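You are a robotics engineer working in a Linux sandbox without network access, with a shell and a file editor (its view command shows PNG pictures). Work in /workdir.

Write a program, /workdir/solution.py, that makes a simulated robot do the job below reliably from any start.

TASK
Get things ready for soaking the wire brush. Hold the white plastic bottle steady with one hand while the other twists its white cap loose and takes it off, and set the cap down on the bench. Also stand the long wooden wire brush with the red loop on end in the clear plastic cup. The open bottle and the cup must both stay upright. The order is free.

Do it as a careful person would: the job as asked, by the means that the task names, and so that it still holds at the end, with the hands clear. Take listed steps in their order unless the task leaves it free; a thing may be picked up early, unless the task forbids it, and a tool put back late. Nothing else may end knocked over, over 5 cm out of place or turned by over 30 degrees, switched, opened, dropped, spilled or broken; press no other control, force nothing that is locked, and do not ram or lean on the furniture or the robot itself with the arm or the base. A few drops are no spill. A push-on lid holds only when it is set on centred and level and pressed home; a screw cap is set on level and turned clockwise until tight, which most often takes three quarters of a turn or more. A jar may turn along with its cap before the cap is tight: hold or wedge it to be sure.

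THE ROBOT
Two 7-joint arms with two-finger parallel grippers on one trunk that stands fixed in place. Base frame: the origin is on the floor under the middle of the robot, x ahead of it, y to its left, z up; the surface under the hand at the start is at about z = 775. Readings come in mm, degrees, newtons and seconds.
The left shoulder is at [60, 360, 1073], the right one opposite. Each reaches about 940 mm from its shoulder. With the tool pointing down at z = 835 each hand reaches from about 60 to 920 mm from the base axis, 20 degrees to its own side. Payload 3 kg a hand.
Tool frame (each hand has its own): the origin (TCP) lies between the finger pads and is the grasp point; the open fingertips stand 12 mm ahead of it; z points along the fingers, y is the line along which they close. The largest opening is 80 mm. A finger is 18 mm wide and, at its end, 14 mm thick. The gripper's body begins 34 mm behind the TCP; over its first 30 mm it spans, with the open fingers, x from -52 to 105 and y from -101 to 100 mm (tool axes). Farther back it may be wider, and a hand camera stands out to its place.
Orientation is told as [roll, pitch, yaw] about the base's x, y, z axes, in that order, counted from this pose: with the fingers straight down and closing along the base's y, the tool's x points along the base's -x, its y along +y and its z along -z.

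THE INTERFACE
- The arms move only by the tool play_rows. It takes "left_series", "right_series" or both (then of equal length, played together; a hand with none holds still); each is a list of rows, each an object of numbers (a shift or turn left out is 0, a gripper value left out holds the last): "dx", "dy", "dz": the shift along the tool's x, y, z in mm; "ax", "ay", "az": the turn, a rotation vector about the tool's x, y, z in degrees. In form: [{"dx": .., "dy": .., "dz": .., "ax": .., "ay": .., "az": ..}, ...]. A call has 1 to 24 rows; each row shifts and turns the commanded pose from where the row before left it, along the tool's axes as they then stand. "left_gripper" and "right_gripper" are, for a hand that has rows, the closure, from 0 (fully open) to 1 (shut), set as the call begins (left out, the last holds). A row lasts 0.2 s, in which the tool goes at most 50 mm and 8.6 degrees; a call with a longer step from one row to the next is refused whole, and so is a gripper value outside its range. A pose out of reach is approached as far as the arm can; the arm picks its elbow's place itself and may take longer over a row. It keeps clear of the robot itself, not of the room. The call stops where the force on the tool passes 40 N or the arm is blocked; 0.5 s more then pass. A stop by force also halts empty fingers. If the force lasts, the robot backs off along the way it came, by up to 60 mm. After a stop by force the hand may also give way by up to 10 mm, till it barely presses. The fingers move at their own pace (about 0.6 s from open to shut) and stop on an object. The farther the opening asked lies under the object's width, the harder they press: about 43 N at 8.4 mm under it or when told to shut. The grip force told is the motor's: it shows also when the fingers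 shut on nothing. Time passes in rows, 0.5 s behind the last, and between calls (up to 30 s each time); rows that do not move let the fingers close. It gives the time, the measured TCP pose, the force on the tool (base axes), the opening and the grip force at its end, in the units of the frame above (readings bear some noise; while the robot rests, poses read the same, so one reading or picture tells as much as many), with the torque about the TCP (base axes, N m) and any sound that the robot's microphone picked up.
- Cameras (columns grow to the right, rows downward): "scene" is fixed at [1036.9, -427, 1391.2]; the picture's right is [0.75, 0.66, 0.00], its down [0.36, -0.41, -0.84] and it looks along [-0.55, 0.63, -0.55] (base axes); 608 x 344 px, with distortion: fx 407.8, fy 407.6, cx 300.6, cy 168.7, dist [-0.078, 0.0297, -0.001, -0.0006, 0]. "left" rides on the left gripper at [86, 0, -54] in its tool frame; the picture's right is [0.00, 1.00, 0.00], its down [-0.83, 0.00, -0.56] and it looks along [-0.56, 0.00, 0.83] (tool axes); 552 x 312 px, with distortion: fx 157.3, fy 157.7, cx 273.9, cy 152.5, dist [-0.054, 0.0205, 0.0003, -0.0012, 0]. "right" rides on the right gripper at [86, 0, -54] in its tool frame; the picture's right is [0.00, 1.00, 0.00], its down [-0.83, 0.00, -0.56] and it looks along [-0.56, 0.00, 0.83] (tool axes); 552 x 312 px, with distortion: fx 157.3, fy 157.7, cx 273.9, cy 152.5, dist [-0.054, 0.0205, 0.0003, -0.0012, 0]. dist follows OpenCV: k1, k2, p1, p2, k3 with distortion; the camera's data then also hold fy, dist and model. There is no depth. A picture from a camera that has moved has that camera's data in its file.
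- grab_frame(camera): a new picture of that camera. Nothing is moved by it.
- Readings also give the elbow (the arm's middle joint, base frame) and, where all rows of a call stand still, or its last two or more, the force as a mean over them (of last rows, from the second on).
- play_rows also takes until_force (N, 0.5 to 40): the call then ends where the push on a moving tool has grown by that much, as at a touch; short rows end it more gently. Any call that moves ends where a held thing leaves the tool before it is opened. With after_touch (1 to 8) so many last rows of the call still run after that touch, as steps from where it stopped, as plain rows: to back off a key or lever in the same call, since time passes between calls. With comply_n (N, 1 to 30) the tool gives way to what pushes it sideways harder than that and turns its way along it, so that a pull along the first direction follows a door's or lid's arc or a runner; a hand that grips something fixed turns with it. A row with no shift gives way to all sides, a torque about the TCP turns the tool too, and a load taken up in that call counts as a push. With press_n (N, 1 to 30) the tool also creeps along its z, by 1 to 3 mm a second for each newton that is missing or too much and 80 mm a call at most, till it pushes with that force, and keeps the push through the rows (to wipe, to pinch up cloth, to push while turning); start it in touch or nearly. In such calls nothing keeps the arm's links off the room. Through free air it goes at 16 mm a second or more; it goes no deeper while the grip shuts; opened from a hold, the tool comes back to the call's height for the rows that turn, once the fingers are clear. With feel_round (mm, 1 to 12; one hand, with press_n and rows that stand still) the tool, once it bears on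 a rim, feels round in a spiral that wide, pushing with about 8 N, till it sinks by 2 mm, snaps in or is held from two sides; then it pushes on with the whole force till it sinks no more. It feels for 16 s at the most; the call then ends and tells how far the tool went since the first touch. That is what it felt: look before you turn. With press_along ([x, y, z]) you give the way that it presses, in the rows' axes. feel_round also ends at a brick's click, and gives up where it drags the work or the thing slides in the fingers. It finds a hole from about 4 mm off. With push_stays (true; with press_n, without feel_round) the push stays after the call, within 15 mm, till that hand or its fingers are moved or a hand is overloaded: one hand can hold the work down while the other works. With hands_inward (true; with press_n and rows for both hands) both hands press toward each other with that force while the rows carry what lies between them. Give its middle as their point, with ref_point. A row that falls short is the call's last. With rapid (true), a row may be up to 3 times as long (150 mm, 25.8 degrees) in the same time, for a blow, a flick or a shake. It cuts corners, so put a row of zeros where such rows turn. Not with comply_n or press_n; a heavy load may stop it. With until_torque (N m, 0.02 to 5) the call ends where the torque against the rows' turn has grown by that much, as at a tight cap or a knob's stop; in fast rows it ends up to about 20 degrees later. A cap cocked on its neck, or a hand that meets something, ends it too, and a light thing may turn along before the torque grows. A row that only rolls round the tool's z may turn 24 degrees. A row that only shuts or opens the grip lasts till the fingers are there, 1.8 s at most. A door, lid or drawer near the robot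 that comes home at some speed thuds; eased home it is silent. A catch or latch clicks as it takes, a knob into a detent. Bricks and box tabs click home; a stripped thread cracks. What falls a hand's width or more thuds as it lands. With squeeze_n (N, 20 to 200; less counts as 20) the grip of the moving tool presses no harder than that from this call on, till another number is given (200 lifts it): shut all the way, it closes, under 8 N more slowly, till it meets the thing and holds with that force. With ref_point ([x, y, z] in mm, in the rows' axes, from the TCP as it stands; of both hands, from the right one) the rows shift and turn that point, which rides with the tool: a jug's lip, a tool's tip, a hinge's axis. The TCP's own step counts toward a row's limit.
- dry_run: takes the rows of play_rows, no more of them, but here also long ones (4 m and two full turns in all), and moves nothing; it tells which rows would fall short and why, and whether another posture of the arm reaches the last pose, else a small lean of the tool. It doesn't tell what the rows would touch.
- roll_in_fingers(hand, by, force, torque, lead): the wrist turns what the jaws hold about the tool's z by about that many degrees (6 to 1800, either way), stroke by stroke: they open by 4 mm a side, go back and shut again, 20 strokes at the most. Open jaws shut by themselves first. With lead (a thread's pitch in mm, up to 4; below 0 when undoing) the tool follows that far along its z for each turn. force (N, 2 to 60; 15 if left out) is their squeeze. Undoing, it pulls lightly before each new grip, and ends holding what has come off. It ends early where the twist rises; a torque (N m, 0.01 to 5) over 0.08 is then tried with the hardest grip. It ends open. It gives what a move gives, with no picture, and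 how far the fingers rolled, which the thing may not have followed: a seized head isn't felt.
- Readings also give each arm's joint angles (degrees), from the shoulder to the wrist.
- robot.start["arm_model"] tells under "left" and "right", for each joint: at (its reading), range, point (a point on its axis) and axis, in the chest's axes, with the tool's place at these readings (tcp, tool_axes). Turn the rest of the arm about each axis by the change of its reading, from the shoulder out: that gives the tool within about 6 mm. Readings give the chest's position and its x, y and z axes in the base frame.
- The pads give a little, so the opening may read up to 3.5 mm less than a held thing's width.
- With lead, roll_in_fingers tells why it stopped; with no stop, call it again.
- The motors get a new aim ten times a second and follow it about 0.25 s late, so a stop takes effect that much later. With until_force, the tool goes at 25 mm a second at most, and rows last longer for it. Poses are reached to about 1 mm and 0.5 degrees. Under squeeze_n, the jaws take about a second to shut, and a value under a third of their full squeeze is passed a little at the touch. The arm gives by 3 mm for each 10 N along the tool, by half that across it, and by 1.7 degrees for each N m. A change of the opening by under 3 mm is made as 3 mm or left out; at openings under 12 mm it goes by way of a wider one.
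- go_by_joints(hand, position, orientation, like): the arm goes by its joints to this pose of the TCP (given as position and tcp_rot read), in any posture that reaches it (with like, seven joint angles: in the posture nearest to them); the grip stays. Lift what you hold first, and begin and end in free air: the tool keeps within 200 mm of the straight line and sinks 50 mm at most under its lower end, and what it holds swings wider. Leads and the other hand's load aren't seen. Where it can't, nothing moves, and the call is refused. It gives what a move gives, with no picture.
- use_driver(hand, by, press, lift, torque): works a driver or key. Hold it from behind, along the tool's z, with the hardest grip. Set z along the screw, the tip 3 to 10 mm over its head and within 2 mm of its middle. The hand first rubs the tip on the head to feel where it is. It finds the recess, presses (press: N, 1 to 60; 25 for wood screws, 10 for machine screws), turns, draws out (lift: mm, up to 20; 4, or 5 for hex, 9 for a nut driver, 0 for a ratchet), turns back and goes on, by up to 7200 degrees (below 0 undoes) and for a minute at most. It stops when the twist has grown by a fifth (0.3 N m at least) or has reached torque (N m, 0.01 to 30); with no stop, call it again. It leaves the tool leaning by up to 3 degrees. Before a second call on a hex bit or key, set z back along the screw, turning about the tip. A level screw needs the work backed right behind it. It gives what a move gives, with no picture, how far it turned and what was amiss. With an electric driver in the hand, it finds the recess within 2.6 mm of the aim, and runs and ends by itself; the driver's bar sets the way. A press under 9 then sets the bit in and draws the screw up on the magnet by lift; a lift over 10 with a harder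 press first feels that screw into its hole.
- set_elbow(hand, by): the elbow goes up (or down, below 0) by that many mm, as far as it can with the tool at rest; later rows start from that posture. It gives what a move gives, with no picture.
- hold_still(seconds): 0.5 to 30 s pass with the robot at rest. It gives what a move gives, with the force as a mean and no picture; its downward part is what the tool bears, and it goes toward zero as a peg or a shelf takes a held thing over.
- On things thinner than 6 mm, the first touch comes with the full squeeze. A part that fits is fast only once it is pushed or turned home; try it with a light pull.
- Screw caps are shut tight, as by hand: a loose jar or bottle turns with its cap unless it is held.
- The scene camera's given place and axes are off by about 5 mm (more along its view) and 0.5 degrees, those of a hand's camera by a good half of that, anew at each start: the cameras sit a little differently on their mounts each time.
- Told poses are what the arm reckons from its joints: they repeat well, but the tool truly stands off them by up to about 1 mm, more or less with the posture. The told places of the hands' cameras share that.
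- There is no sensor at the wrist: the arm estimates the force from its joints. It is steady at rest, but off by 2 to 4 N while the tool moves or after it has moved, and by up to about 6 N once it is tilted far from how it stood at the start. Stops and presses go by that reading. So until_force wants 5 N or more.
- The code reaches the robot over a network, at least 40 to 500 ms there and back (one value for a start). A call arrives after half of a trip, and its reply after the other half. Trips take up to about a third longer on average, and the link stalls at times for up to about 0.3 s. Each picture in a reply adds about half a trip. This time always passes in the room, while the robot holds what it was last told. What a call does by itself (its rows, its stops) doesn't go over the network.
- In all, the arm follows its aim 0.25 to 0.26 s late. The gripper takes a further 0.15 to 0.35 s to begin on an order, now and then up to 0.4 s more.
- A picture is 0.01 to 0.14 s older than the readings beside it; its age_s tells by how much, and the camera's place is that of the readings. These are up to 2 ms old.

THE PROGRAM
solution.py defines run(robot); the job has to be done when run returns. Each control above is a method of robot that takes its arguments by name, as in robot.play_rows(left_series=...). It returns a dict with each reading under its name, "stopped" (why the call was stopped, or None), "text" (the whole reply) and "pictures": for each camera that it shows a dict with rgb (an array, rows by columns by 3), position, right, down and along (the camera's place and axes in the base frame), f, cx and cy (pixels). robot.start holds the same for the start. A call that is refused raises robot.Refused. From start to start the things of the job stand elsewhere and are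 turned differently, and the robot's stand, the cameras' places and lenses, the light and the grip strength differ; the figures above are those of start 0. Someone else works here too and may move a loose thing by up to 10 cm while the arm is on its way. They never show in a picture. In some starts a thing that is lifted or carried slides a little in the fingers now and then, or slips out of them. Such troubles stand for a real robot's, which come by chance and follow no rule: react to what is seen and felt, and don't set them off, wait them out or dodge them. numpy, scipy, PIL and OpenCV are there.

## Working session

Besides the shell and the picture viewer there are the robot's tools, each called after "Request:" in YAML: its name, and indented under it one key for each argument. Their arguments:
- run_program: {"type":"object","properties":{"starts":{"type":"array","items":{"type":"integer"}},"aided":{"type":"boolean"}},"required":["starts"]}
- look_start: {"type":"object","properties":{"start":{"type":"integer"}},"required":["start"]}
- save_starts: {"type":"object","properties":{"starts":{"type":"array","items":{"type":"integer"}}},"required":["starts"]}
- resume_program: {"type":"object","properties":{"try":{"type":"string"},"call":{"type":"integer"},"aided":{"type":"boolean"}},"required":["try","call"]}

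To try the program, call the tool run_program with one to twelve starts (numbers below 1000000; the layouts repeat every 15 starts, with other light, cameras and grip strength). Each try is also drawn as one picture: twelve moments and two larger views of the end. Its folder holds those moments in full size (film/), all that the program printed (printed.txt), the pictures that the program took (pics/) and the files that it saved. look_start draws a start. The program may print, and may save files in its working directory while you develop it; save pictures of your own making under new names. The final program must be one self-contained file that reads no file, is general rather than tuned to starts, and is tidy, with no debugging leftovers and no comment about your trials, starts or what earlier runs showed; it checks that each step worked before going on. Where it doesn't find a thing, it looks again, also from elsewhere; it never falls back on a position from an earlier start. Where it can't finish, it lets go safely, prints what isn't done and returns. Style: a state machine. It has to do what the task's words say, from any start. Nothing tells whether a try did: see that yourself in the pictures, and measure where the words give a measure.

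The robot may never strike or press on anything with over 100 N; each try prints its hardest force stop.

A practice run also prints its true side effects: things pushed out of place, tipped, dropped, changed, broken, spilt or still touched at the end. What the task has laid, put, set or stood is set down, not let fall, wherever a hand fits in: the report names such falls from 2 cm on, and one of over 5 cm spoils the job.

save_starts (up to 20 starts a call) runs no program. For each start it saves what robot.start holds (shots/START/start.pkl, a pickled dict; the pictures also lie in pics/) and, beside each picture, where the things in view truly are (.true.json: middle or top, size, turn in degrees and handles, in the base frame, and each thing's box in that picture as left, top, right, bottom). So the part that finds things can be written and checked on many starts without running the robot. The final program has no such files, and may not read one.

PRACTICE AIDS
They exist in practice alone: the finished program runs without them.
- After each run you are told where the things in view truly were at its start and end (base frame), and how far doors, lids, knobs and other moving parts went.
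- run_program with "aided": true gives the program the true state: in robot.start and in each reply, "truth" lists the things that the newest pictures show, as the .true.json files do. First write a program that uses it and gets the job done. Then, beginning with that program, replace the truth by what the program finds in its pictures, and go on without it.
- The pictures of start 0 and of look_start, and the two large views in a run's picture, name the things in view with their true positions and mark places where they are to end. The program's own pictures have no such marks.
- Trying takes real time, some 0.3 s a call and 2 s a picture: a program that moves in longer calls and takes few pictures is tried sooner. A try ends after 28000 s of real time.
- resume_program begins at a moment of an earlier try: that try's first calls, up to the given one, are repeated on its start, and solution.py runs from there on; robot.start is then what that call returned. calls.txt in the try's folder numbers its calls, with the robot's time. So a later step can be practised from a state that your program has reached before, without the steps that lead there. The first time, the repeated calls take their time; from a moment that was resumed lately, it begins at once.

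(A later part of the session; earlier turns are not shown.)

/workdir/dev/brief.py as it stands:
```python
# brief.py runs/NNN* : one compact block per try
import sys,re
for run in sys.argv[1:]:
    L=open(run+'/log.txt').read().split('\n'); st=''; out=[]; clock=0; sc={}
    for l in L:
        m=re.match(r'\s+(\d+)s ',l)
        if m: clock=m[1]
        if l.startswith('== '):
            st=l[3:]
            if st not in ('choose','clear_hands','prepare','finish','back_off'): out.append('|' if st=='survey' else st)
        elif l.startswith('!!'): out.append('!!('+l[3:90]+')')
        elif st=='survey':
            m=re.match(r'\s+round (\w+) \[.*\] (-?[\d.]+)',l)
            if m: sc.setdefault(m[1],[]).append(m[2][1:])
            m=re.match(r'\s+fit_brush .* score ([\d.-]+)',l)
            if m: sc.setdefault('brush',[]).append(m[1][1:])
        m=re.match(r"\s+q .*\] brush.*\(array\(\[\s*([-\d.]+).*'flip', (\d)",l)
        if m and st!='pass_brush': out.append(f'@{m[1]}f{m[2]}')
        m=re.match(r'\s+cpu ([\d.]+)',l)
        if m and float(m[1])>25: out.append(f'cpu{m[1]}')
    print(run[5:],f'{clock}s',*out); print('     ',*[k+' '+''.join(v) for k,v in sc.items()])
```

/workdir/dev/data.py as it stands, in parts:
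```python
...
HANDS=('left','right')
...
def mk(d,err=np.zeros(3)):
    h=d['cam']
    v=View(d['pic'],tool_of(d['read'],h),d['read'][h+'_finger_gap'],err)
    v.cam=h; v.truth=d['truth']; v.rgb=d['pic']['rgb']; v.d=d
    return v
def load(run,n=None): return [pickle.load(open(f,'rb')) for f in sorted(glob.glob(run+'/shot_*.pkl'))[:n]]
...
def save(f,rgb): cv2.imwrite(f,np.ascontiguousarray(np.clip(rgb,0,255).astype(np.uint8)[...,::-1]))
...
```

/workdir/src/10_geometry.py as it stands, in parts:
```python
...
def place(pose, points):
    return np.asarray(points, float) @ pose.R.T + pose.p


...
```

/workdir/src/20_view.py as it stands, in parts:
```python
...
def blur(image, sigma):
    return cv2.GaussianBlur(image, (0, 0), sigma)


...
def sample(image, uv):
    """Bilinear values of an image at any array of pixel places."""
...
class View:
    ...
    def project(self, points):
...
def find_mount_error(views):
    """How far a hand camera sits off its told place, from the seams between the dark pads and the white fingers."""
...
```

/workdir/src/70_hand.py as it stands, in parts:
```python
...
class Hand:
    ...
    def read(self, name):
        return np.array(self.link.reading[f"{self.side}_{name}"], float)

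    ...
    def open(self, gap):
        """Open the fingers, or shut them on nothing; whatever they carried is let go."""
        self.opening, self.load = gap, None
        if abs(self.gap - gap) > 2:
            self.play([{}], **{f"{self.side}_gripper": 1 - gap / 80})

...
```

Request:
run_program:
  starts: [13,105,106,107,108,109]
  aided: true

```text
start 13: the program ran to its end; ended at 426 s after 268 calls; force stops 0; side effects: none; picture: runs/034_start13/film.png
truly, at the start (base frame, mm): isopropyl bottle middle [595.0, 76.0, 854.0], turned 10.0 degrees; brass brush middle [803.0, 54.0, 786.0], turned 0.0 degrees; rinse cup middle [707.0, -27.0, 830.0], turned -29.0 degrees; isopropyl bottle cap middle [595.0, 76.0, 928.0], turned 10.0 degrees; filament dryer lid middle [670.0, -290.0, 888.0], turned to -0.0 degrees (shut 0.0, open 100.0); grey filament spool middle [572.0, 264.0, 808.0], turned -10.0 degrees; filament dryer plug middle [490.0, -190.0, 830.0], turned -6.0 degrees; filament dryer middle [685.0, -290.0, 808.0], turned 90.0 degrees; silver filament spool middle [580.0, 466.0, 808.0], turned -57.0 degrees; filament dryer start button middle [818.0, -192.0, 819.0], slid to -0.0 (shut 0.0, open 4.0); filament dryer cord middle [490.0, -337.0, 790.0]; filament dryer heat dial middle [823.0, -325.0, 824.0], turned to 0.0 degrees (shut 0.0, open 120.0); red filament spool middle [773.0, 276.0, 808.0], turned -12.0 degrees
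truly, at the end (base frame, mm): isopropyl bottle middle [594.0, 75.0, 854.0], turned 10.0 degrees; brass brush middle [712.0, -49.0, 880.0], turned -18.0 degrees; rinse cup middle [707.0, -27.0, 830.0], turned -29.0 degrees; empty spool middle [600.0, -584.0, 836.0], turned 10.0 degrees; silver filament spool middle [580.0, 466.0, 808.0], turned -57.0 degrees; filament dryer cord middle [490.0, -337.0, 790.0]; filament dryer lid middle [670.0, -290.0, 888.0], turned to -0.0 degrees (shut 0.0, open 100.0); winder take up turntable middle [600.0, -584.0, 800.0], turned to -0.0 degrees (shut 0.0, open 360.0)
truly, parts that move: filament dryer lid turns from 0 (shut) to 100 (open) degrees: -0 at the start, -0 to -0 on the way, -0 at the end; filament dryer start button slides from 0 (shut) to 4 (open) mm: -0 at the start, -0 to -0 on the way, -0 at the end; filament dryer heat dial turns from 0 (shut) to 120 (open) degrees: 0 at the start, 0 to 0 on the way, 0 at the end; winder take up turntable turns from 0 (shut) to 360 (open) degrees: -0 at the start, -0 to -0 on the way, -0 at the end; flush cutters handle turns from 0 (shut) to 19 (open) degrees: -0 at the start, -0 to -0 on the way, -0 at the end; flush cutters handle turns from 0 (shut) to 19 (open) degrees: -0 at the start, -0 to -0 on the way, -0 at the end; flush cutters handle turns from 0 (shut) to 19 (open) degrees: -0 at the start, -0 to -0 on the way, -0 at the end; filament dryer power switch turns from 0 (shut) to 44 (open) degrees: -0 at the start, -0 to -0 on the way, -0 at the end
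hold_bottle unscrew release_bottle set_cap_down take_brush pass_brush stand_brush Not done: the brush is not in the cup

start 105: the program ran to its end; ended at 2697 s after 1301 calls; force stops 0; side effects: none; picture: runs/034_start105/film.png
truly, at the start (base frame, mm): isopropyl bottle middle [530.0, 115.0, 854.0], turned 54.0 degrees; brass brush middle [803.0, 104.0, 786.0], turned 0.0 degrees; rinse cup middle [698.0, -48.0, 830.0], turned -15.0 degrees; isopropyl bottle cap middle [530.0, 115.0, 928.0], turned 54.0 degrees; grey filament spool middle [572.0, 314.0, 808.0], turned -10.0 degrees; filament dryer lid middle [670.0, -240.0, 888.0], turned to -0.0 degrees (shut 0.0, open 100.0); red filament spool middle [773.0, 326.0, 808.0], turned -12.0 degrees; silver filament spool middle [580.0, 516.0, 808.0], turned -57.0 degrees; filament dryer plug middle [490.0, -140.0, 830.0], turned -6.0 degrees; filament dryer middle [685.0, -240.0, 808.0], turned 90.0 degrees; orange filament spool middle [783.0, 527.0, 808.0], turned -71.0 degrees; filament dryer cord middle [490.0, -287.0, 790.0]
truly, at the end (base frame, mm): isopropyl bottle middle [530.0, 115.0, 854.0], turned 54.0 degrees; brass brush middle [743.0, 0.0, 786.0], turned 33.0 degrees; rinse cup middle [698.0, -48.0, 830.0], turned -15.0 degrees; empty spool middle [600.0, -534.0, 836.0], turned 10.0 degrees; silver filament spool middle [580.0, 516.0, 808.0], turned -57.0 degrees; winder take up turntable middle [600.0, -534.0, 800.0], turned to -0.0 degrees (shut 0.0, open 360.0); grey filament spool middle [572.0, 314.0, 808.0], turned -10.0 degrees; filament dryer cord middle [490.0, -287.0, 790.0]
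truly, parts that move: filament dryer lid turns from 0 (shut) to 100 (open) degrees: -0 at the start, -0 to -0 on the way, -0 at the end; winder take up turntable turns from 0 (shut) to 360 (open) degrees: -0 at the start, -0 to -0 on the way, -0 at the end; flush cutters handle turns from 0 (shut) to 19 (open) degrees: -0 at the start, -0 to -0 on the way, -0 at the end; flush cutters handle turns from 0 (shut) to 19 (open) degrees: -0 at the start, -0 to -0 on the way, -0 at the end; flush cutters handle turns from 0 (shut) to 19 (open) degrees: -0 at the start, -0 to -0 on the way, -0 at the end; filament dryer start button slides from 0 (shut) to 4 (open) mm: -0 at the start, -0 to -0 on the way, -0 at the end; filament dryer heat dial turns from 0 (shut) to 120 (open) degrees: 0 at the start, 0 to 0 on the way, 0 at the end; filament dryer power switch turns from 0 (shut) to 44 (open) degrees: -0 at the start, -0 to -0 on the way, -0 at the end
hold_bottle unscrew release_bottle set_cap_down SET_CAP_DOWN: the bottle is 18 mm from where it was
back_off set_cap_down SET_CAP_DOWN: the cup is 21 mm from where it was
back_off set_cap_down take_brush TAKE_BRUSH: the brush isn't seen where it was
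back_off take_brush TAKE_BRUSH: the brush isn't seen where it was
back_off take_brush TAKE_BRUSH: the brush isn't seen where it was
back_off take_brush TAKE_BRUSH: the brush isn't seen where it was
back_off take_brush TAKE_BRUSH: the brush isn't seen where it was
take_brush TAKE_BRUSH: the brush isn't seen where it was
take_brush TAKE_BRUSH: the brush isn't seen where it was
push_brush push_brush push_brush PUSH_BRUSH: the brush isn't seen where it was
back_off push_brush PUSH_BRUSH: the brush isn't seen where it was
back_off push_brush PUSH_BRUSH: the brush isn't seen where it was
back_off push_brush PUSH_BRUSH: the brush isn't seen where it was
push_brush PUSH_BRUSH: the brush isn't seen where it was
drag_brush DRAG_BRUSH: the brush isn't seen where it was
back_off drag_brush DRAG_BRUSH: the fingers met something above the bench
back_off drag_brush DRAG_BRUSH: the brush isn't seen where it was
back_off drag_brush DRAG_BRUSH: the brush isn't seen where it was
drag_brush DRAG_BRUSH: the brush isn't seen where it was
drag_brush DRAG_BRUSH: the brush isn't seen where it was
drag_brush DRAG_BRUSH: the brush isn't seen where it was
take_cap TAKE_CAP: the cap isn't seen where it was
back_off take_cap set_cap_down SET_CAP_DOWN: the bottle is 16 mm from where it was
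back_off set_cap_down SET_CAP_DOWN: the cup is 14 mm from where it was
back_off set_cap_down Not done: the brush is not in the cup

start 106: the program ran to its end; ended at 626 s after 400 calls; force stops 0; side effects: none; picture: runs/034_start106/film.png
truly, at the start (base frame, mm): isopropyl bottle middle [376.0, -45.0, 854.0], turned -63.0 degrees; brass brush middle [845.0, 7.0, 786.0], turned -79.0 degrees; rinse cup middle [538.0, 32.0, 830.0], turned 26.0 degrees; filament dryer lid middle [520.0, -240.0, 888.0], turned to -0.0 degrees (shut 0.0, open 100.0); isopropyl bottle cap middle [376.0, -45.0, 928.0], turned -63.0 degrees; red filament spool middle [623.0, 326.0, 808.0], turned -12.0 degrees; filament dryer middle [535.0, -240.0, 808.0], turned 90.0 degrees; grey filament spool middle [422.0, 314.0, 808.0], turned -10.0 degrees; filament dryer plug middle [340.0, -140.0, 830.0], turned -6.0 degrees; filament dryer heat dial middle [673.0, -275.0, 824.0], turned to 0.0 degrees (shut 0.0, open 120.0); filament dryer power switch middle [680.0, -334.0, 822.0], turned to -0.0 degrees (shut 0.0, open 44.0); filament dryer cord middle [340.0, -287.0, 790.0]; filament dryer start button middle [668.0, -142.0, 819.0], slid to -0.0 (shut 0.0, open 4.0); flush cutters handle middle [726.0, 152.0, 780.0], turned to -0.0 degrees (shut 0.0, open 19.0); flush cutters middle [739.0, 205.0, 780.0], turned 57.0 degrees; yellow filament spool middle [828.0, 324.0, 808.0], turned -39.0 degrees
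truly, at the end (base frame, mm): isopropyl bottle middle [376.0, -45.0, 854.0], turned -64.0 degrees; brass brush middle [547.0, 11.0, 879.0], turned -32.0 degrees; rinse cup middle [538.0, 32.0, 830.0], turned 26.0 degrees; empty spool middle [450.0, -534.0, 836.0], turned 10.0 degrees; silver filament spool middle [430.0, 516.0, 808.0], turned -57.0 degrees; winder take up turntable middle [450.0, -534.0, 800.0], turned to -0.0 degrees (shut 0.0, open 360.0); filament dryer lid middle [520.0, -240.0, 888.0], turned to -0.0 degrees (shut 0.0, open 100.0); spool winder crank middle [633.0, -650.0, 894.0], turned to -0.0 degrees (shut 0.0, open 360.0); grey filament spool middle [422.0, 314.0, 808.0], turned -10.0 degrees; filament dryer cord middle [340.0, -287.0, 790.0]; white filament spool middle [425.0, 717.0, 808.0], turned -92.0 degrees; orange filament spool middle [633.0, 527.0, 808.0], turned -71.0 degrees
truly, parts that move: filament dryer lid turns from 0 (shut) to 100 (open) degrees: -0 at the start, -0 to -0 on the way, -0 at the end; filament dryer heat dial turns from 0 (shut) to 120 (open) degrees: 0 at the start, 0 to 0 on the way, 0 at the end; filament dryer power switch turns from 0 (shut) to 44 (open) degrees: -0 at the start, -0 to -0 on the way, -0 at the end; filament dryer start button slides from 0 (shut) to 4 (open) mm: -0 at the start, -0 to -0 on the way, -0 at the end; flush cutters handle turns from 0 (shut) to 19 (open) degrees: -0 at the start, -0 to -0 on the way, -0 at the end; winder take up turntable turns from 0 (shut) to 360 (open) degrees: -0 at the start, -0 to -0 on the way, -0 at the end; spool winder crank turns from 0 (shut) to 360 (open) degrees: -0 at the start, -0 to -0 on the way, -0 at the end; flush cutters handle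 turns from 0 (shut) to 19 (open) degrees: -0 at the start, -0 to -0 on the way, -0 at the end
hold_bottle unscrew release_bottle set_cap_down push_brush take_brush TAKE_BRUSH: the left hand was stopped in row 9 (left hand): the held thing left the tool; the commanded pose is now the measured one
back_off take_brush TAKE_BRUSH: the left hand was stopped in row 4 (left hand): the held thing left the tool; the commanded pose is now the measured one
back_off take_brush pass_brush stand_brush Done.

start 107: the program ran to its end; ended at 630 s after 332 calls; force stops 0; side effects: none; picture: runs/034_start107/film.png
truly, at the start (base frame, mm): isopropyl bottle middle [557.0, -117.0, 854.0], turned -131.0 degrees; brass brush middle [847.0, -133.0, 786.0], turned -88.0 degrees; rinse cup middle [618.0, 29.0, 830.0], turned -61.0 degrees; isopropyl bottle cap middle [557.0, -117.0, 928.0], turned -131.0 degrees; filament dryer lid middle [620.0, -340.0, 888.0], turned to -0.0 degrees (shut 0.0, open 100.0); filament dryer plug middle [440.0, -240.0, 830.0], turned -6.0 degrees; grey filament spool middle [522.0, 214.0, 808.0], turned -10.0 degrees; filament dryer middle [635.0, -340.0, 808.0], turned 90.0 degrees; red filament spool middle [723.0, 226.0, 808.0], turned -12.0 degrees; filament dryer cord middle [440.0, -387.0, 790.0]; filament dryer start button middle [768.0, -242.0, 819.0], slid to -0.0 (shut 0.0, open 4.0); silver filament spool middle [530.0, 416.0, 808.0], turned -57.0 degrees; filament dryer heat dial middle [773.0, -375.0, 824.0], turned to 0.0 degrees (shut 0.0, open 120.0); filament dryer power switch middle [780.0, -434.0, 822.0], turned to -0.0 degrees (shut 0.0, open 44.0); orange filament spool middle [733.0, 427.0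, 808.0], turned -71.0 degrees
truly, at the end (base frame, mm): isopropyl bottle middle [540.0, -89.0, 854.0], turned -131.0 degrees; brass brush middle [602.0, 50.0, 873.0], turned 43.0 degrees; rinse cup middle [618.0, 29.0, 830.0], turned -61.0 degrees; filament dryer lid middle [620.0, -340.0, 888.0], turned to -0.0 degrees (shut 0.0, open 100.0); silver filament spool middle [530.0, 416.0, 808.0], turned -57.0 degrees; filament dryer cord middle [440.0, -387.0, 790.0]; empty spool middle [550.0, -634.0, 836.0], turned 10.0 degrees; white filament spool middle [525.0, 617.0, 808.0], turned -92.0 degrees; filament dryer plug middle [440.0, -240.0, 830.0], turned -6.0 degrees; winder take up turntable middle [550.0, -634.0, 800.0], turned to -0.0 degrees (shut 0.0, open 360.0)
truly, parts that move: filament dryer lid turns from 0 (shut) to 100 (open) degrees: -0 at the start, -0 to -0 on the way, -0 at the end; filament dryer start button slides from 0 (shut) to 4 (open) mm: -0 at the start, -0 to -0 on the way, -0 at the end; filament dryer heat dial turns from 0 (shut) to 120 (open) degrees: 0 at the start, 0 to 0 on the way, 0 at the end; filament dryer power switch turns from 0 (shut) to 44 (open) degrees: -0 at the start, -0 to -0 on the way, -0 at the end; winder take up turntable turns from 0 (shut) to 360 (open) degrees: -0 at the start, -0 to -0 on the way, -0 at the end; flush cutters handle turns from 0 (shut) to 19 (open) degrees: -0 at the start, -0 to -0 on the way, -0 at the end; flush cutters handle turns from 0 (shut) to 19 (open) degrees: -0 at the start, -0 to -0 on the way, -0 at the end; flush cutters handle turns from 0 (shut) to 19 (open) degrees: -0 at the start, -0 to -0 on the way, -0 at the end
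move_bottle hold_bottle unscrew release_bottle set_cap_down push_brush take_brush stand_brush STAND_BRUSH: the right hand was stopped in row 3 (right hand): the held thing left the tool; the commanded pose is now the measured one
back_off Not done: the brush is not in the cup

start 108: the program ran to its end; ended at 470 s after 290 calls; force stops 0; side effects: none; picture: runs/034_start108/film.png
truly, at the start (base frame, mm): isopropyl bottle middle [638.0, 74.0, 854.0], turned -86.0 degrees; brass brush middle [883.0, -49.0, 786.0], turned -102.0 degrees; rinse cup middle [705.0, -78.0, 830.0], turned 153.0 degrees; filament dryer lid middle [670.0, -290.0, 888.0], turned to -0.0 degrees (shut 0.0, open 100.0); filament dryer plug middle [490.0, -190.0, 830.0], turned -6.0 degrees; isopropyl bottle cap middle [638.0, 74.0, 928.0], turned -86.0 degrees; filament dryer middle [685.0, -290.0, 808.0], turned 90.0 degrees; grey filament spool middle [572.0, 264.0, 808.0], turned -10.0 degrees; filament dryer cord middle [490.0, -337.0, 790.0]; filament dryer start button middle [818.0, -192.0, 819.0], slid to -0.0 (shut 0.0, open 4.0); filament dryer heat dial middle [823.0, -325.0, 824.0], turned to 0.0 degrees (shut 0.0, open 120.0); silver filament spool middle [580.0, 466.0, 808.0], turned -57.0 degrees; filament dryer power switch middle [830.0, -384.0, 822.0], turned to -0.0 degrees (shut 0.0, open 44.0)
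truly, at the end (base frame, mm): isopropyl bottle middle [638.0, 73.0, 854.0], turned -86.0 degrees; brass brush middle [897.0, -83.0, 786.0], turned -88.0 degrees; rinse cup middle [705.0, -78.0, 830.0], turned 153.0 degrees; empty spool middle [600.0, -584.0, 836.0], turned 10.0 degrees; silver filament spool middle [580.0, 466.0, 808.0], turned -57.0 degrees; filament dryer cord middle [490.0, -337.0, 790.0]; filament dryer lid middle [670.0, -290.0, 888.0], turned to -0.0 degrees (shut 0.0, open 100.0); winder take up turntable middle [600.0, -584.0, 800.0], turned to -0.0 degrees (shut 0.0, open 360.0)
truly, parts that move: filament dryer lid turns from 0 (shut) to 100 (open) degrees: -0 at the start, -0 to -0 on the way, -0 at the end; filament dryer start button slides from 0 (shut) to 4 (open) mm: -0 at the start, -0 to -0 on the way, -0 at the end; filament dryer heat dial turns from 0 (shut) to 120 (open) degrees: 0 at the start, 0 to 0 on the way, 0 at the end; filament dryer power switch turns from 0 (shut) to 44 (open) degrees: -0 at the start, -0 to -0 on the way, -0 at the end; winder take up turntable turns from 0 (shut) to 360 (open) degrees: -0 at the start, -0 to -0 on the way, -0 at the end; flush cutters handle turns from 0 (shut) to 19 (open) degrees: -0 at the start, -0 to -0 on the way, -0 at the end; flush cutters handle turns from 0 (shut) to 19 (open) degrees: -0 at the start, -0 to -0 on the way, -0 at the end; flush cutters handle turns from 0 (shut) to 19 (open) degrees: -0 at the start, -0 to -0 on the way, -0 at the end
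hold_bottle unscrew release_bottle set_cap_down take_brush TAKE_BRUSH: the right hand was stopped in row 12 (right hand): the held thing left the tool; the commanded pose is now the measured one
back_off drag_brush take_brush TAKE_BRUSH: the brush isn't seen where it was
back_off Not done: the brush is not in the cup

start 109: the program crashed; ended at 504 s after 273 calls; force stops 0; side effects: ipa bottle was pushed out of place; brass brush is still touched; picture: runs/034_start109/film.png
truly, at the start (base frame, mm): isopropyl bottle middle [652.0, -35.0, 854.0], turned 150.0 degrees; brass brush middle [896.0, 56.0, 786.0], turned -86.0 degrees; rinse cup middle [635.0, 102.0, 830.0], turned -75.0 degrees; isopropyl bottle cap middle [652.0, -35.0, 928.0], turned 150.0 degrees; filament dryer lid middle [620.0, -240.0, 888.0], turned to -0.0 degrees (shut 0.0, open 100.0); filament dryer plug middle [440.0, -140.0, 830.0], turned -6.0 degrees; grey filament spool middle [522.0, 314.0, 808.0], turned -10.0 degrees; red filament spool middle [723.0, 326.0, 808.0], turned -12.0 degrees; filament dryer middle [635.0, -240.0, 808.0], turned 90.0 degrees; filament dryer cord middle [440.0, -287.0, 790.0]; filament dryer start button middle [768.0, -142.0, 819.0], slid to -0.0 (shut 0.0, open 4.0); silver filament spool middle [530.0, 516.0, 808.0], turned -57.0 degrees
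truly, at the end (base frame, mm): isopropyl bottle middle [559.0, -1.0, 854.0], turned 149.0 degrees; brass brush middle [330.0, 478.0, 1169.0], turned 89.0 degrees; rinse cup middle [635.0, 102.0, 830.0], turned -75.0 degrees; empty spool middle [550.0, -534.0, 836.0], turned 10.0 degrees; silver filament spool middle [530.0, 516.0, 808.0], turned -57.0 degrees; winder take up turntable middle [550.0, -534.0, 800.0], turned to -0.0 degrees (shut 0.0, open 360.0); grey filament spool middle [522.0, 314.0, 808.0], turned -10.0 degrees; filament dryer lid middle [620.0, -240.0, 888.0], turned to -0.0 degrees (shut 0.0, open 100.0); filament dryer cord middle [440.0, -287.0, 790.0]
truly, parts that move: filament dryer lid turns from 0 (shut) to 100 (open) degrees: -0 at the start, -0 to -0 on the way, -0 at the end; filament dryer start button slides from 0 (shut) to 4 (open) mm: -0 at the start, -0 to -0 on the way, -0 at the end; winder take up turntable turns from 0 (shut) to 360 (open) degrees: -0 at the start, -0 to -0 on the way, -0 at the end; flush cutters handle turns from 0 (shut) to 19 (open) degrees: -0 at the start, -0 to -0 on the way, -0 at the end; flush cutters handle turns from 0 (shut) to 19 (open) degrees: -0 at the start, -0 to -0 on the way, -0 at the end; filament dryer heat dial turns from 0 (shut) to 120 (open) degrees: 0 at the start, 0 to 0 on the way, 0 at the end; filament dryer power switch turns from 0 (shut) to 44 (open) degrees: -0 at the start, -0 to -0 on the way, -0 at the end; flush cutters handle turns from 0 (shut) to 19 (open) degrees: -0 at the start, -0 to -0 on the way, -0 at the end
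e it was
back_off take_brush stand_brush Traceback (most recent call last):
  File "solution.py", line 1148, in call
    reply = getattr(self.robot, control)(**arguments)
           ~~~~~~~~~~~~^^
Refused: it found no way there; nothing moved

During handling of the above exception, another exception occurred:

Traceback (most recent call last):
  File "solution.py", line 1845, in run
    Job(robot).run()
    ~~~~~~~~~~~~~~^^
  File "solution.py", line 1377, in run
    state = getattr(self, state.name.lower())()
  File "solution.py", line 1883, in g
    try: return f(self)
                ~^^^^^^
  File "solution.py", line 1784, in stand_brush
    hand, _ = self.come_near(self.plan, self.scene.cup + 60 * UP, "cup")
              ~~~~~~~~~~~~~~^^^^^^^^^^^^^^^^^^^^^^^^^^^^^^^^^^^^^^^^^^^^
  File "solution.py", line 1446, in come_near
    hand, route = self.enter(route)
                  ~~~~~~~~~~^^^^^^^
  File "solution.py", line 1436, in enter
    hand.enter(route)
    ~~~~~~~~~~^^^^^^^
  File "solution.py", line 1915, in _e
    log('   route', self.side, f'merit {route.merit:.0f}', [p.p for p in route.lead], [p.p for p in route.poses], 'yaw', round(yaw_of(route.poses[-1])), 'q', route.postures[-1]); _enter(self, route)
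                                                                                                                                                                                   ~~~~~~^^^^^^^^^^^^^
  File "solution.py", line 1279, in enter
    self.swing_to(route.poses[0], route.postures[0])
    ~~~~~~~~~~~~~^^^^^^^^^^^^^^^^^^^^^^^^^^^^^^^^^^^
  File "solution.py", line 1268, in swing_to
    reply = self.link.call("go_by_joints", tries=3, hand=self.side, position=goal.p.tolist(),
  File "solution.py", line 1865, in _hooked
    r = _call(self, control, **a)
  File "solution.py", line 1151, in call
    return self.call(control, tries - 1, **arguments)
           ~~~~~~~~~^^^^^^^^^^^^^^^^^^^^^^^^^^^^^^^^^
TypeError: _hooked() takes 2 positional arguments but 3 were given
```

```bash
cd /workdir && python dev/brief.py runs/034* | cut -c1-900; for k in 13 105 106 107 108 109; do grep mount runs/034_start$k/log.txt; done; grep -v '^   shot' runs/034_start105/log.txt | awk '/== take_brush|== push_brush|== drag_brush/{p=1} /== survey/{p=0} p' | grep 'fit_brush\|==.*brush\|route' | cut -c1-220 | head -30
```

```text
034_start105 2696s | hold_bottle unscrew release_bottle set_cap_down !!(the bottle is 18 mm from where it was) set_cap_down !!(the cup is 21 mm from where it was) set_cap_down | take_brush !!(the brush isn't seen where it was) | take_brush !!(the brush isn't seen where it was) | take_brush !!(the brush isn't seen where it was) | take_brush !!(the brush isn't seen where it was) | take_brush !!(the brush isn't seen where it was) | take_brush !!(the brush isn't seen where it was) | take_brush !!(the brush isn't seen where it was) | push_brush | push_brush | push_brush !!(the brush isn't seen where it was) | push_brush !!(the brush isn't seen where it was) | push_brush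 !!(the brush isn't seen where it was) | push_brush !!(the brush isn't seen where it was) | push_brush !!(the brush isn't seen where it was) | drag_brush !!(the brush isn't seen where it was) | drag_brush !!(the fingers met som
      bottle .45.43.43.43.43.43.43.43.43.44.43.42.43.43.43.43.43.42.43.43.42.43.42.44.43.47.46 cup .47.44.47.48.47.47.48.48.49.49.49.47.48.49.48.48.48.48.49.48.46.48.47.47.49.42.42 brush .23.10.08.25.10.09.16.10.09.19.10.10.17.10.09.15.10.09.16.10.10.16.10.09.17.10.09.16.10.10.16.10.09.15.10.10.16.10.09.15.11.10.15.11.10.15.10.10.15.10.10.15.10.10.15.10.09.15.11.10.16.10.09.15.10.10.15.10.09.16.10.10.15.10.10.10.10.06.11.09.11 cap .58.56.57.57.57.57.58.57.58.57.58.58.57.56.57.58.58.59.58.58.58.56.58.50.57.55
034_start106 626s | hold_bottle unscrew release_bottle set_cap_down | push_brush | take_brush @-67.9f0 !!(the left hand was stopped in row 9 (left hand): the held thing left the tool; the comma) | take_brush @-8.9f0 !!(the left hand was stopped in row 4 (left hand): the held thing left the tool; the comma) | take_brush @-8.8f0 pass_brush stand_brush |
      bottle .53.50.50.50.50.50 cup .76.77.76.77.77.68 brush .40.14.14.40.14.14.41.14.15.43.16.14.41.14.15 cap .69.68.68.68.67
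034_start107 630s | move_bottle | hold_bottle unscrew release_bottle set_cap_down | cpu49.4 push_brush | take_brush @-68.1f1 stand_brush !!(the right hand was stopped in row 3 (right hand): the held thing left the tool; the com) | cpu38.1
      bottle .56.56.53.53.53.55.55 cup .73.71.73.71.66.63.68 brush .29.10.10.30.09.10.30.10.10.30.10.11.10.05.08.10.07.07.08.07.06 cap .82.82.82.84.84
034_start108 470s | hold_bottle unscrew release_bottle set_cap_down | take_brush @-68.2f0 !!(the right hand was stopped in row 12 (right hand): the held thing left the tool; the co) | drag_brush @-68.2f0 | take_brush !!(the brush isn't seen where it was) |
      bottle .56.54.55.56.55 cup .75.74.73.75.75 brush .30.11.11.28.11.10.27.11.10.29.11.10.25.11.10 cap .85.84.85.85
034_start109 498s | cpu43.6 move_bottle | hold_bottle unscrew release_bottle set_cap_down | take_brush !!(the brush isn't seen where it was) | take_brush @-67.f0 | stand_brush
      bottle .51.53.51.50.51 cup .66.60.63.65.61 brush .30.14.12.29.15.12.30.15.13.39.15.14 cap .81.81.83
034_start13 426s | hold_bottle unscrew release_bottle set_cap_down | take_brush @2.6f1 pass_brush stand_brush | cpu37.9
      bottle .53.51.49.51.52 cup .53.54.42.33.40 brush .32.14.15.32.14.15.13.15.10.14.13.12.14.12.12 cap .74.74.77.76
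mount [array([-0.8,  1. ,  4.8]), array([ 1.8, -1.2, -1.2])]
mount [array([ 7.6, -6. , -8.1]), array([-1.3,  1.9,  2.7])]
mount [array([ 5.2,  4.5, -6.2]), array([-0.2, -0.3,  1.7])]
mount [array([ 0.6,  2. , -2.5]), array([ 1.1,  1.2, -4.1])]
mount [array([-5.5, -0.8,  1.9]), array([-1.6,  2.5, -2.1])]
mount [array([-5. , -0.3, -0.8]), array([ 0.4,  1.8, -2.8])]
== take_brush
   route left merit 21 [] [array([ 720.2,   92.7, 1100. ]), array([795.2,  92.7, 973.2]), array([795.2,  92.7, 788.2])] yaw -91 q [ 18.5  66.7   2.6  54.4  -2.8  59.  -69.5]
    fit_brush [794.5 106.7 775. ] score 0.73 centre [794.5 106.7 786. ] truth [803.0, 104.0, 786.0] turn [ 0.  0. -0.] tipshift [-3.8  6.   0. ]
    fit_brush [797.5 102.3 775. ] score 0.04 centre [797.5 102.3 786. ] truth [787.0, 15.0, 786.0] turn [ 0.   0.  -0.4] tipshift [ 3.7 -4.4  0. ]
== take_brush
   route left merit 32 [] [array([ 690.6,   39.1, 1100. ]), array([780.6,  39.1, 973.8]), array([780.6,  39.1, 788.8])] yaw -92 q [ 20.8  67.4   4.6  53.4  -0.6  57.8 -69.2]
    fit_brush [778.5  17.7 775. ] score 0.61 centre [778.5  17.7 786. ] truth [787.0, 15.0, 786.0] turn [0.  0.  0.1] tipshift [-4.2  8.7  0. ]
    fit_brush [778.8  13.3 775. ] score 0.50 centre [778.8  13.3 786. ] truth [787.0, 15.0, 786.0] turn [0.  0.  0.4] tipshift [-0.3 -4.3  0. ]
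    fit_brush [779.4  11.9 775. ] score 0.24 centre [779.4  11.9 786. ] truth [787.0, 15.0, 786.0] turn [0.  0.  4.7] tipshift [-8.  -1.2  0. ]
== take_brush
   route left merit 31 [] [array([ 705. ,   38.9, 1100. ]), array([780. ,  38.9, 974.3]), array([780. ,  38.9, 789.3])] yaw -91 q [ 19.6  65.8   5.4  56.9   3.1  54.7 -71.6]
    fit_brush [778.6  17.3 775. ] score 0.57 centre [778.6  17.3 786. ] truth [787.0, 15.0, 786.0] turn [ 0.   0.  -0.3] tipshift [-3.1  8.4  0. ]
    fit_brush [778.8  12.5 775. ] score 0.44 centre [778.8  12.5 786. ] truth [787.0, 15.0, 786.0] turn [0.  0.  0.3] tipshift [-0.3 -4.7  0. ]
    fit_brush [779.7   9.3 775. ] score 0.31 centre [779.7   9.3 786. ] truth [787.0, 15.0, 786.0] turn [0.  0.  0.8] tipshift [-0.6 -3.2  0. ]
== take_brush
   route left merit 27 [] [array([ 718.2,   68.9, 1100. ]), array([793.2,  68.9, 974.3]), array([793.2,  68.9, 789.3])] yaw -93 q [ 17.5  66.5   4.9  55.5   3.8  55.8 -75.3]
    fit_brush [777.8  16.8 775. ] score 0.51 centre [777.8  16.8 786. ] truth [787.0, 15.0, 786.0] turn [0.  0.  0.6] tipshift [-6.8  7.6  0. ]
    fit_brush [778.4  11.7 775. ] score 0.37 centre [778.4  11.7 786. ] truth [787.0, 15.0, 786.0] turn [ 0.   0.  -0.2] tipshift [ 1.  -5.1  0. ]
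    fit_brush [785.3  16.8 775. ] score 0.22 centre [785.3  16.8 786. ] truth [787.0, 15.0, 786.0] turn [0.  0.  0.6] tipshift [5.8 5.1 0. ]
== take_brush
   route left merit 25 [] [array([ 706.5,   39.2, 1100. ]), array([781.5,  39.2, 974.3]), array([781.5,  39.2, 789.3])] yaw -99 q [ 19.2  67.3   6.1  54.    2.6  57.1 -78.5]
    fit_brush [778.8  18.1 775. ] score 0.62 centre [778.8  18.1 786. ] truth [787.0, 15.0, 786.0] turn [0.  0.  0.7] tipshift [-5.6  9.2  0. ]
== take_brush
   route left merit 27 [] [array([ 721.3,   39.9, 1100. ]), array([781.3,  39.9, 975.2]), array([781.3,  39.9, 790.2])] yaw -93 q [ 16.8  64.5   7.5  60.4  11.   51.  -79.5]
    fit_brush [778.7  19.1 775. ] score 0.60 centre [778.7  19.1 786. ] truth [787.0, 15.0, 786.0] turn [0.  0.  0.6] tipshift [-5.4  9.4  0. ]
== take_brush
   route left merit 28 [] [array([ 714.8,   69.1, 1100. ]), array([789.8,  69.1, 974.3]), array([789.8,  69.1, 789.3])] yaw -91 q [ 17.5  65.2   4.8  57.9   4.   54.5 -74. ]
    fit_brush [778.2  16.6 775. ] score 0.50 centre [778.2  16.6 786. ] truth [787.0, 15.0, 786.0] turn [ 0.   0.  -0.8] tipshift [-1.9  7.2  0. ]
    fit_brush [778.1  11.3 775. ] score 0.36 centre [778.1  11.3 786. ] truth [787.0, 15.0, 786.0] turn [ 0.   0.  -0.3] tipshift [ 0.5 -5.4  0. ]
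    fit_brush [785.   16.4 775. ] score 0.21 centre [785.   16.4 786. ] truth [787.0, 15.0, 786.0] turn [0.  0.  0.9] tipshift [5.3 5.2 0. ]
```

```bash
cd /workdir && cat > tmp/pad3.py <<'E'
exec(open('/workdir/dev/data.py').read())
along = np.linspace(0.1, 0.9, 9)[:, None]
corner, tip, heel = np.array([[9.6, 8.7, -5.5], [9.6, 8.7, 12.0], [-7.9, 8.7, -5.5]])
seam = np.vstack([corner + along * (tip - corner), corner + along * (heel - corner)])
rows=[]
for run in ('runs/034_start105','runs/034_start106','runs/034_start108'):
  ds=load(run,10); V=[mk(d) for d in ds if d['cam']=='left']; print([find_mount_error([v]) for v in V]); e=find_mount_error(V[:2]); row=[]
  for v in (V[0],):
    c=v.project(place(v.tool,[0,0,0])).astype(int); S=5
    im=cv2.resize(np.asarray(v.rgb,np.uint8)[c[1]-35:c[1]+45,c[0]-170:c[0]+170],None,fx=S,fy=S,interpolation=cv2.INTER_CUBIC)
    for s in (1,-1):
        for p in v.project(place(v.tool,(seam+[0,v.gap/2,0])*[1,s,1]-e)):
            cv2.circle(im,tuple(((p-c+[170,35]+0.5)*S).astype(int)),2,(255,0,0),-1)
    rows.append(im)
save('tmp/a.png',np.vstack(rows))
E
OMP_NUM_THREADS=1 python tmp/pad3.py
```

```text
[array([ 8. , -5.8, -8.2]), array([ 7.4, -6.1, -8. ]), array([ 0.1, -0.8, -2.6]), array([ 7.3, -5.6, -7.8]), array([-0. , -0.8, -2.9])]
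[array([ 5.1,  4.6, -5.8]), array([ 5.4,  4.5, -6.6]), array([ 5.1,  4.3, -6.4]), array([ 5.2,  4.7, -5.8]), array([ 5. ,  4.6, -6.7])]
[array([-5.4, -0.8,  1.8]), array([-5.4, -0.8,  2. ]), array([-4.9, -0.8,  1.8]), array([-5.5, -0.5,  1.8]), array([-5.5, -0.5,  1.9])]
```

View /workdir/tmp/a.png

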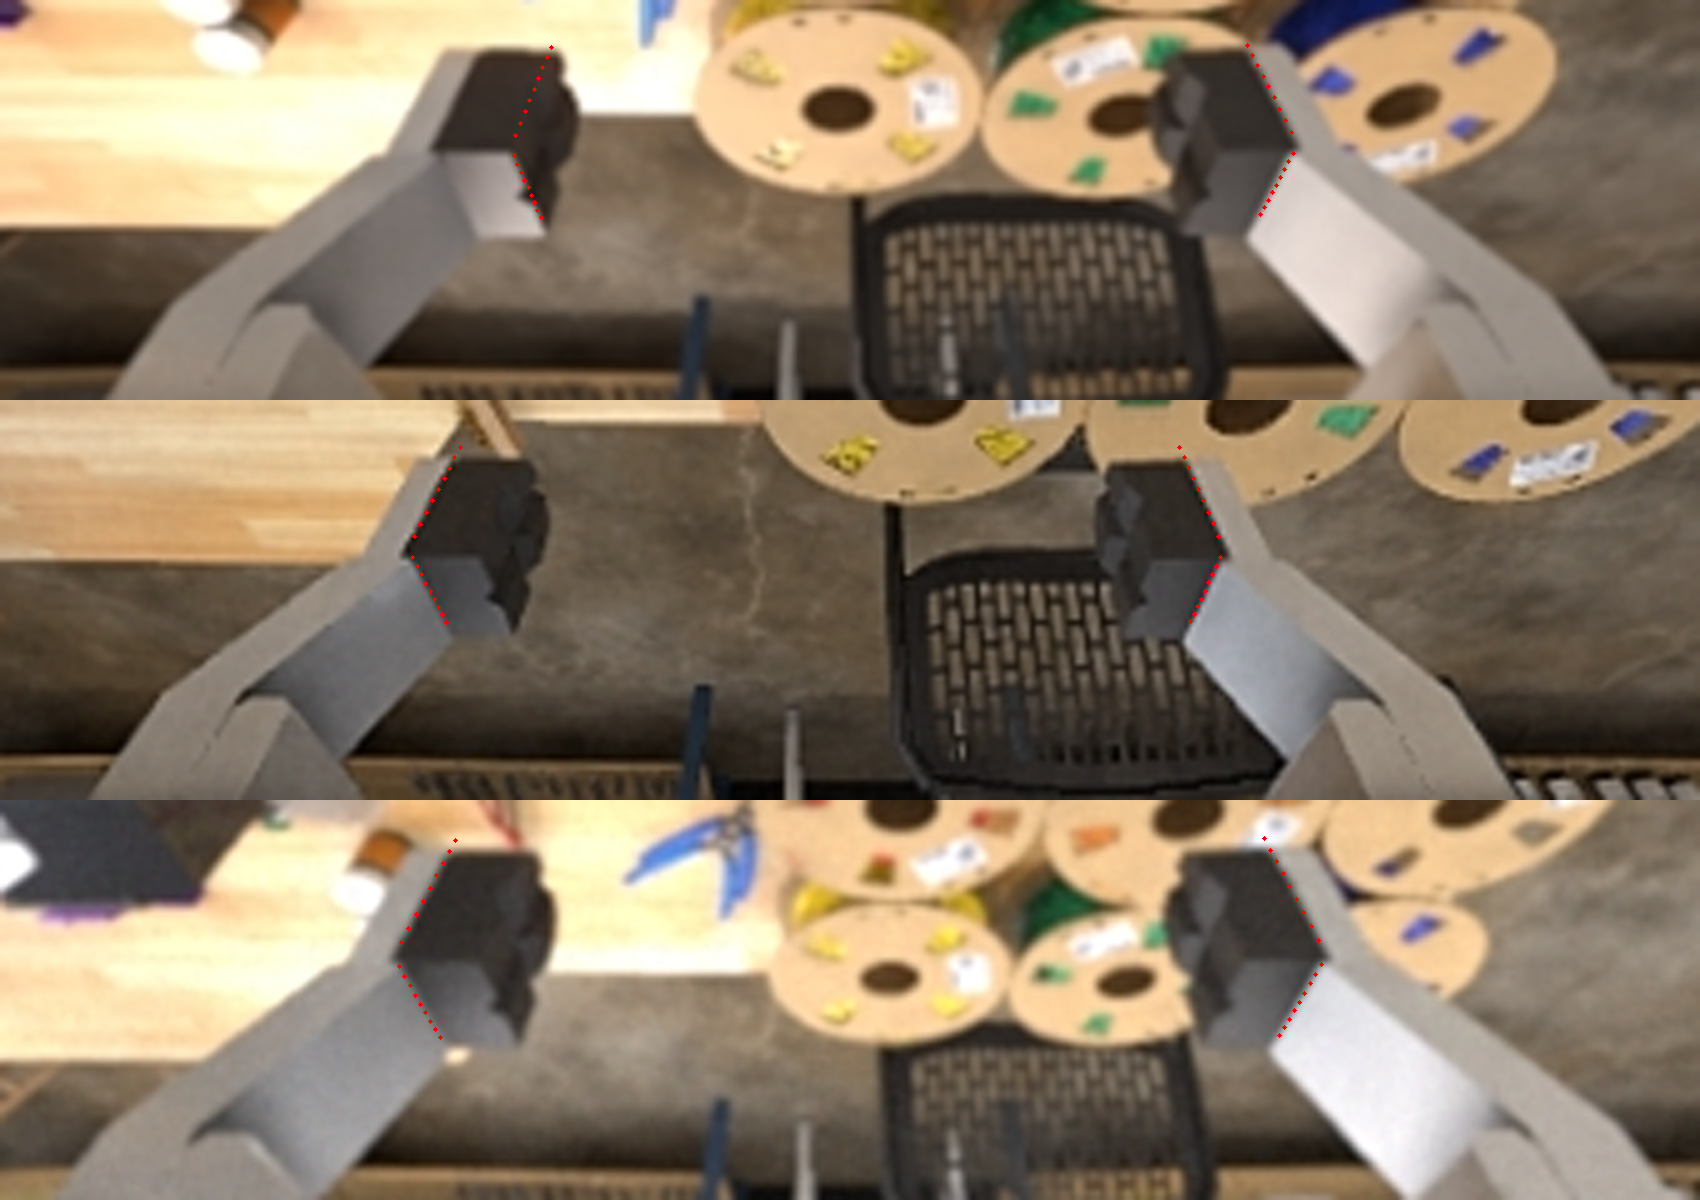

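```bash
cd /workdir && cat > dev/padset.py <<'E'
exec(open('/workdir/dev/data.py').read())
def padsets():
    seen=set()
    for run in sorted(glob.glob('/workdir/runs/*'))[::-1]:
        k=run.split('start')[1]
        if len(glob.glob(run+'/shot_*.pkl'))<8 or k in seen: continue
        ds=load(run,10)
        if ds[0].get('state')!='prepare': continue
        seen.add(k)
        for h in HANDS: yield int(k),h,[mk(d) for d in ds if d['cam']==h and d['read'][h+'_finger_gap']>70][:5]
E
cat > tmp/pad4.py <<'E'
exec(open('/workdir/dev/padset.py').read())
y,z=np.meshgrid(np.arange(-5,45,0.1),np.arange(16,-40,-0.1)); G=0;M=0;n=0; ref={}
for k,h,V in padsets():
    e=np.median([find_mount_error([v]) for v in V],0)
    if (k,h)==(105,'left'): e=np.array([0,-.8,-2.7])
    ref[k,h]=e
    for v in V:
        for s in (1,-1):
            P=np.stack([9.6+0*y,s*(y+v.gap/2),z],-1)-e
            I=sample(v.light,v.project(place(v.tool,P))); I=blur(I,2)
            G=G+np.tanh(np.hypot(*np.gradient(I))*40); M=M+I; n+=1
pickle.dump(ref,open('tmp/padref.pkl','wb')); print(np.mean(list(ref.values()),0),np.std(list(ref.values()),0))
G=G/n; M=M/n; out=np.hstack([G/G.max()*255,(M-M.min())/(M.max()-M.min())*255]); out=cv2.cvtColor(cv2.resize(out.astype(np.uint8),None,fx=1.8,fy=1.8),cv2.COLOR_GRAY2BGR)
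for yy in range(0,45,5):
  for zz in range(15,-40,-5):
    for o in (0,900): cv2.circle(out,(o+int((yy+5)*18),int((16-zz)*18)),2,(0,0,255) if yy%10==0 and zz%10==0 else (0,200,0),-1)
cv2.imwrite('tmp/a.png',out)
E
OMP_NUM_THREADS=1 python tmp/pad4.py
```

```text
[-0.4 -0.  -0.9] [2.4 1.8 3. ]
```

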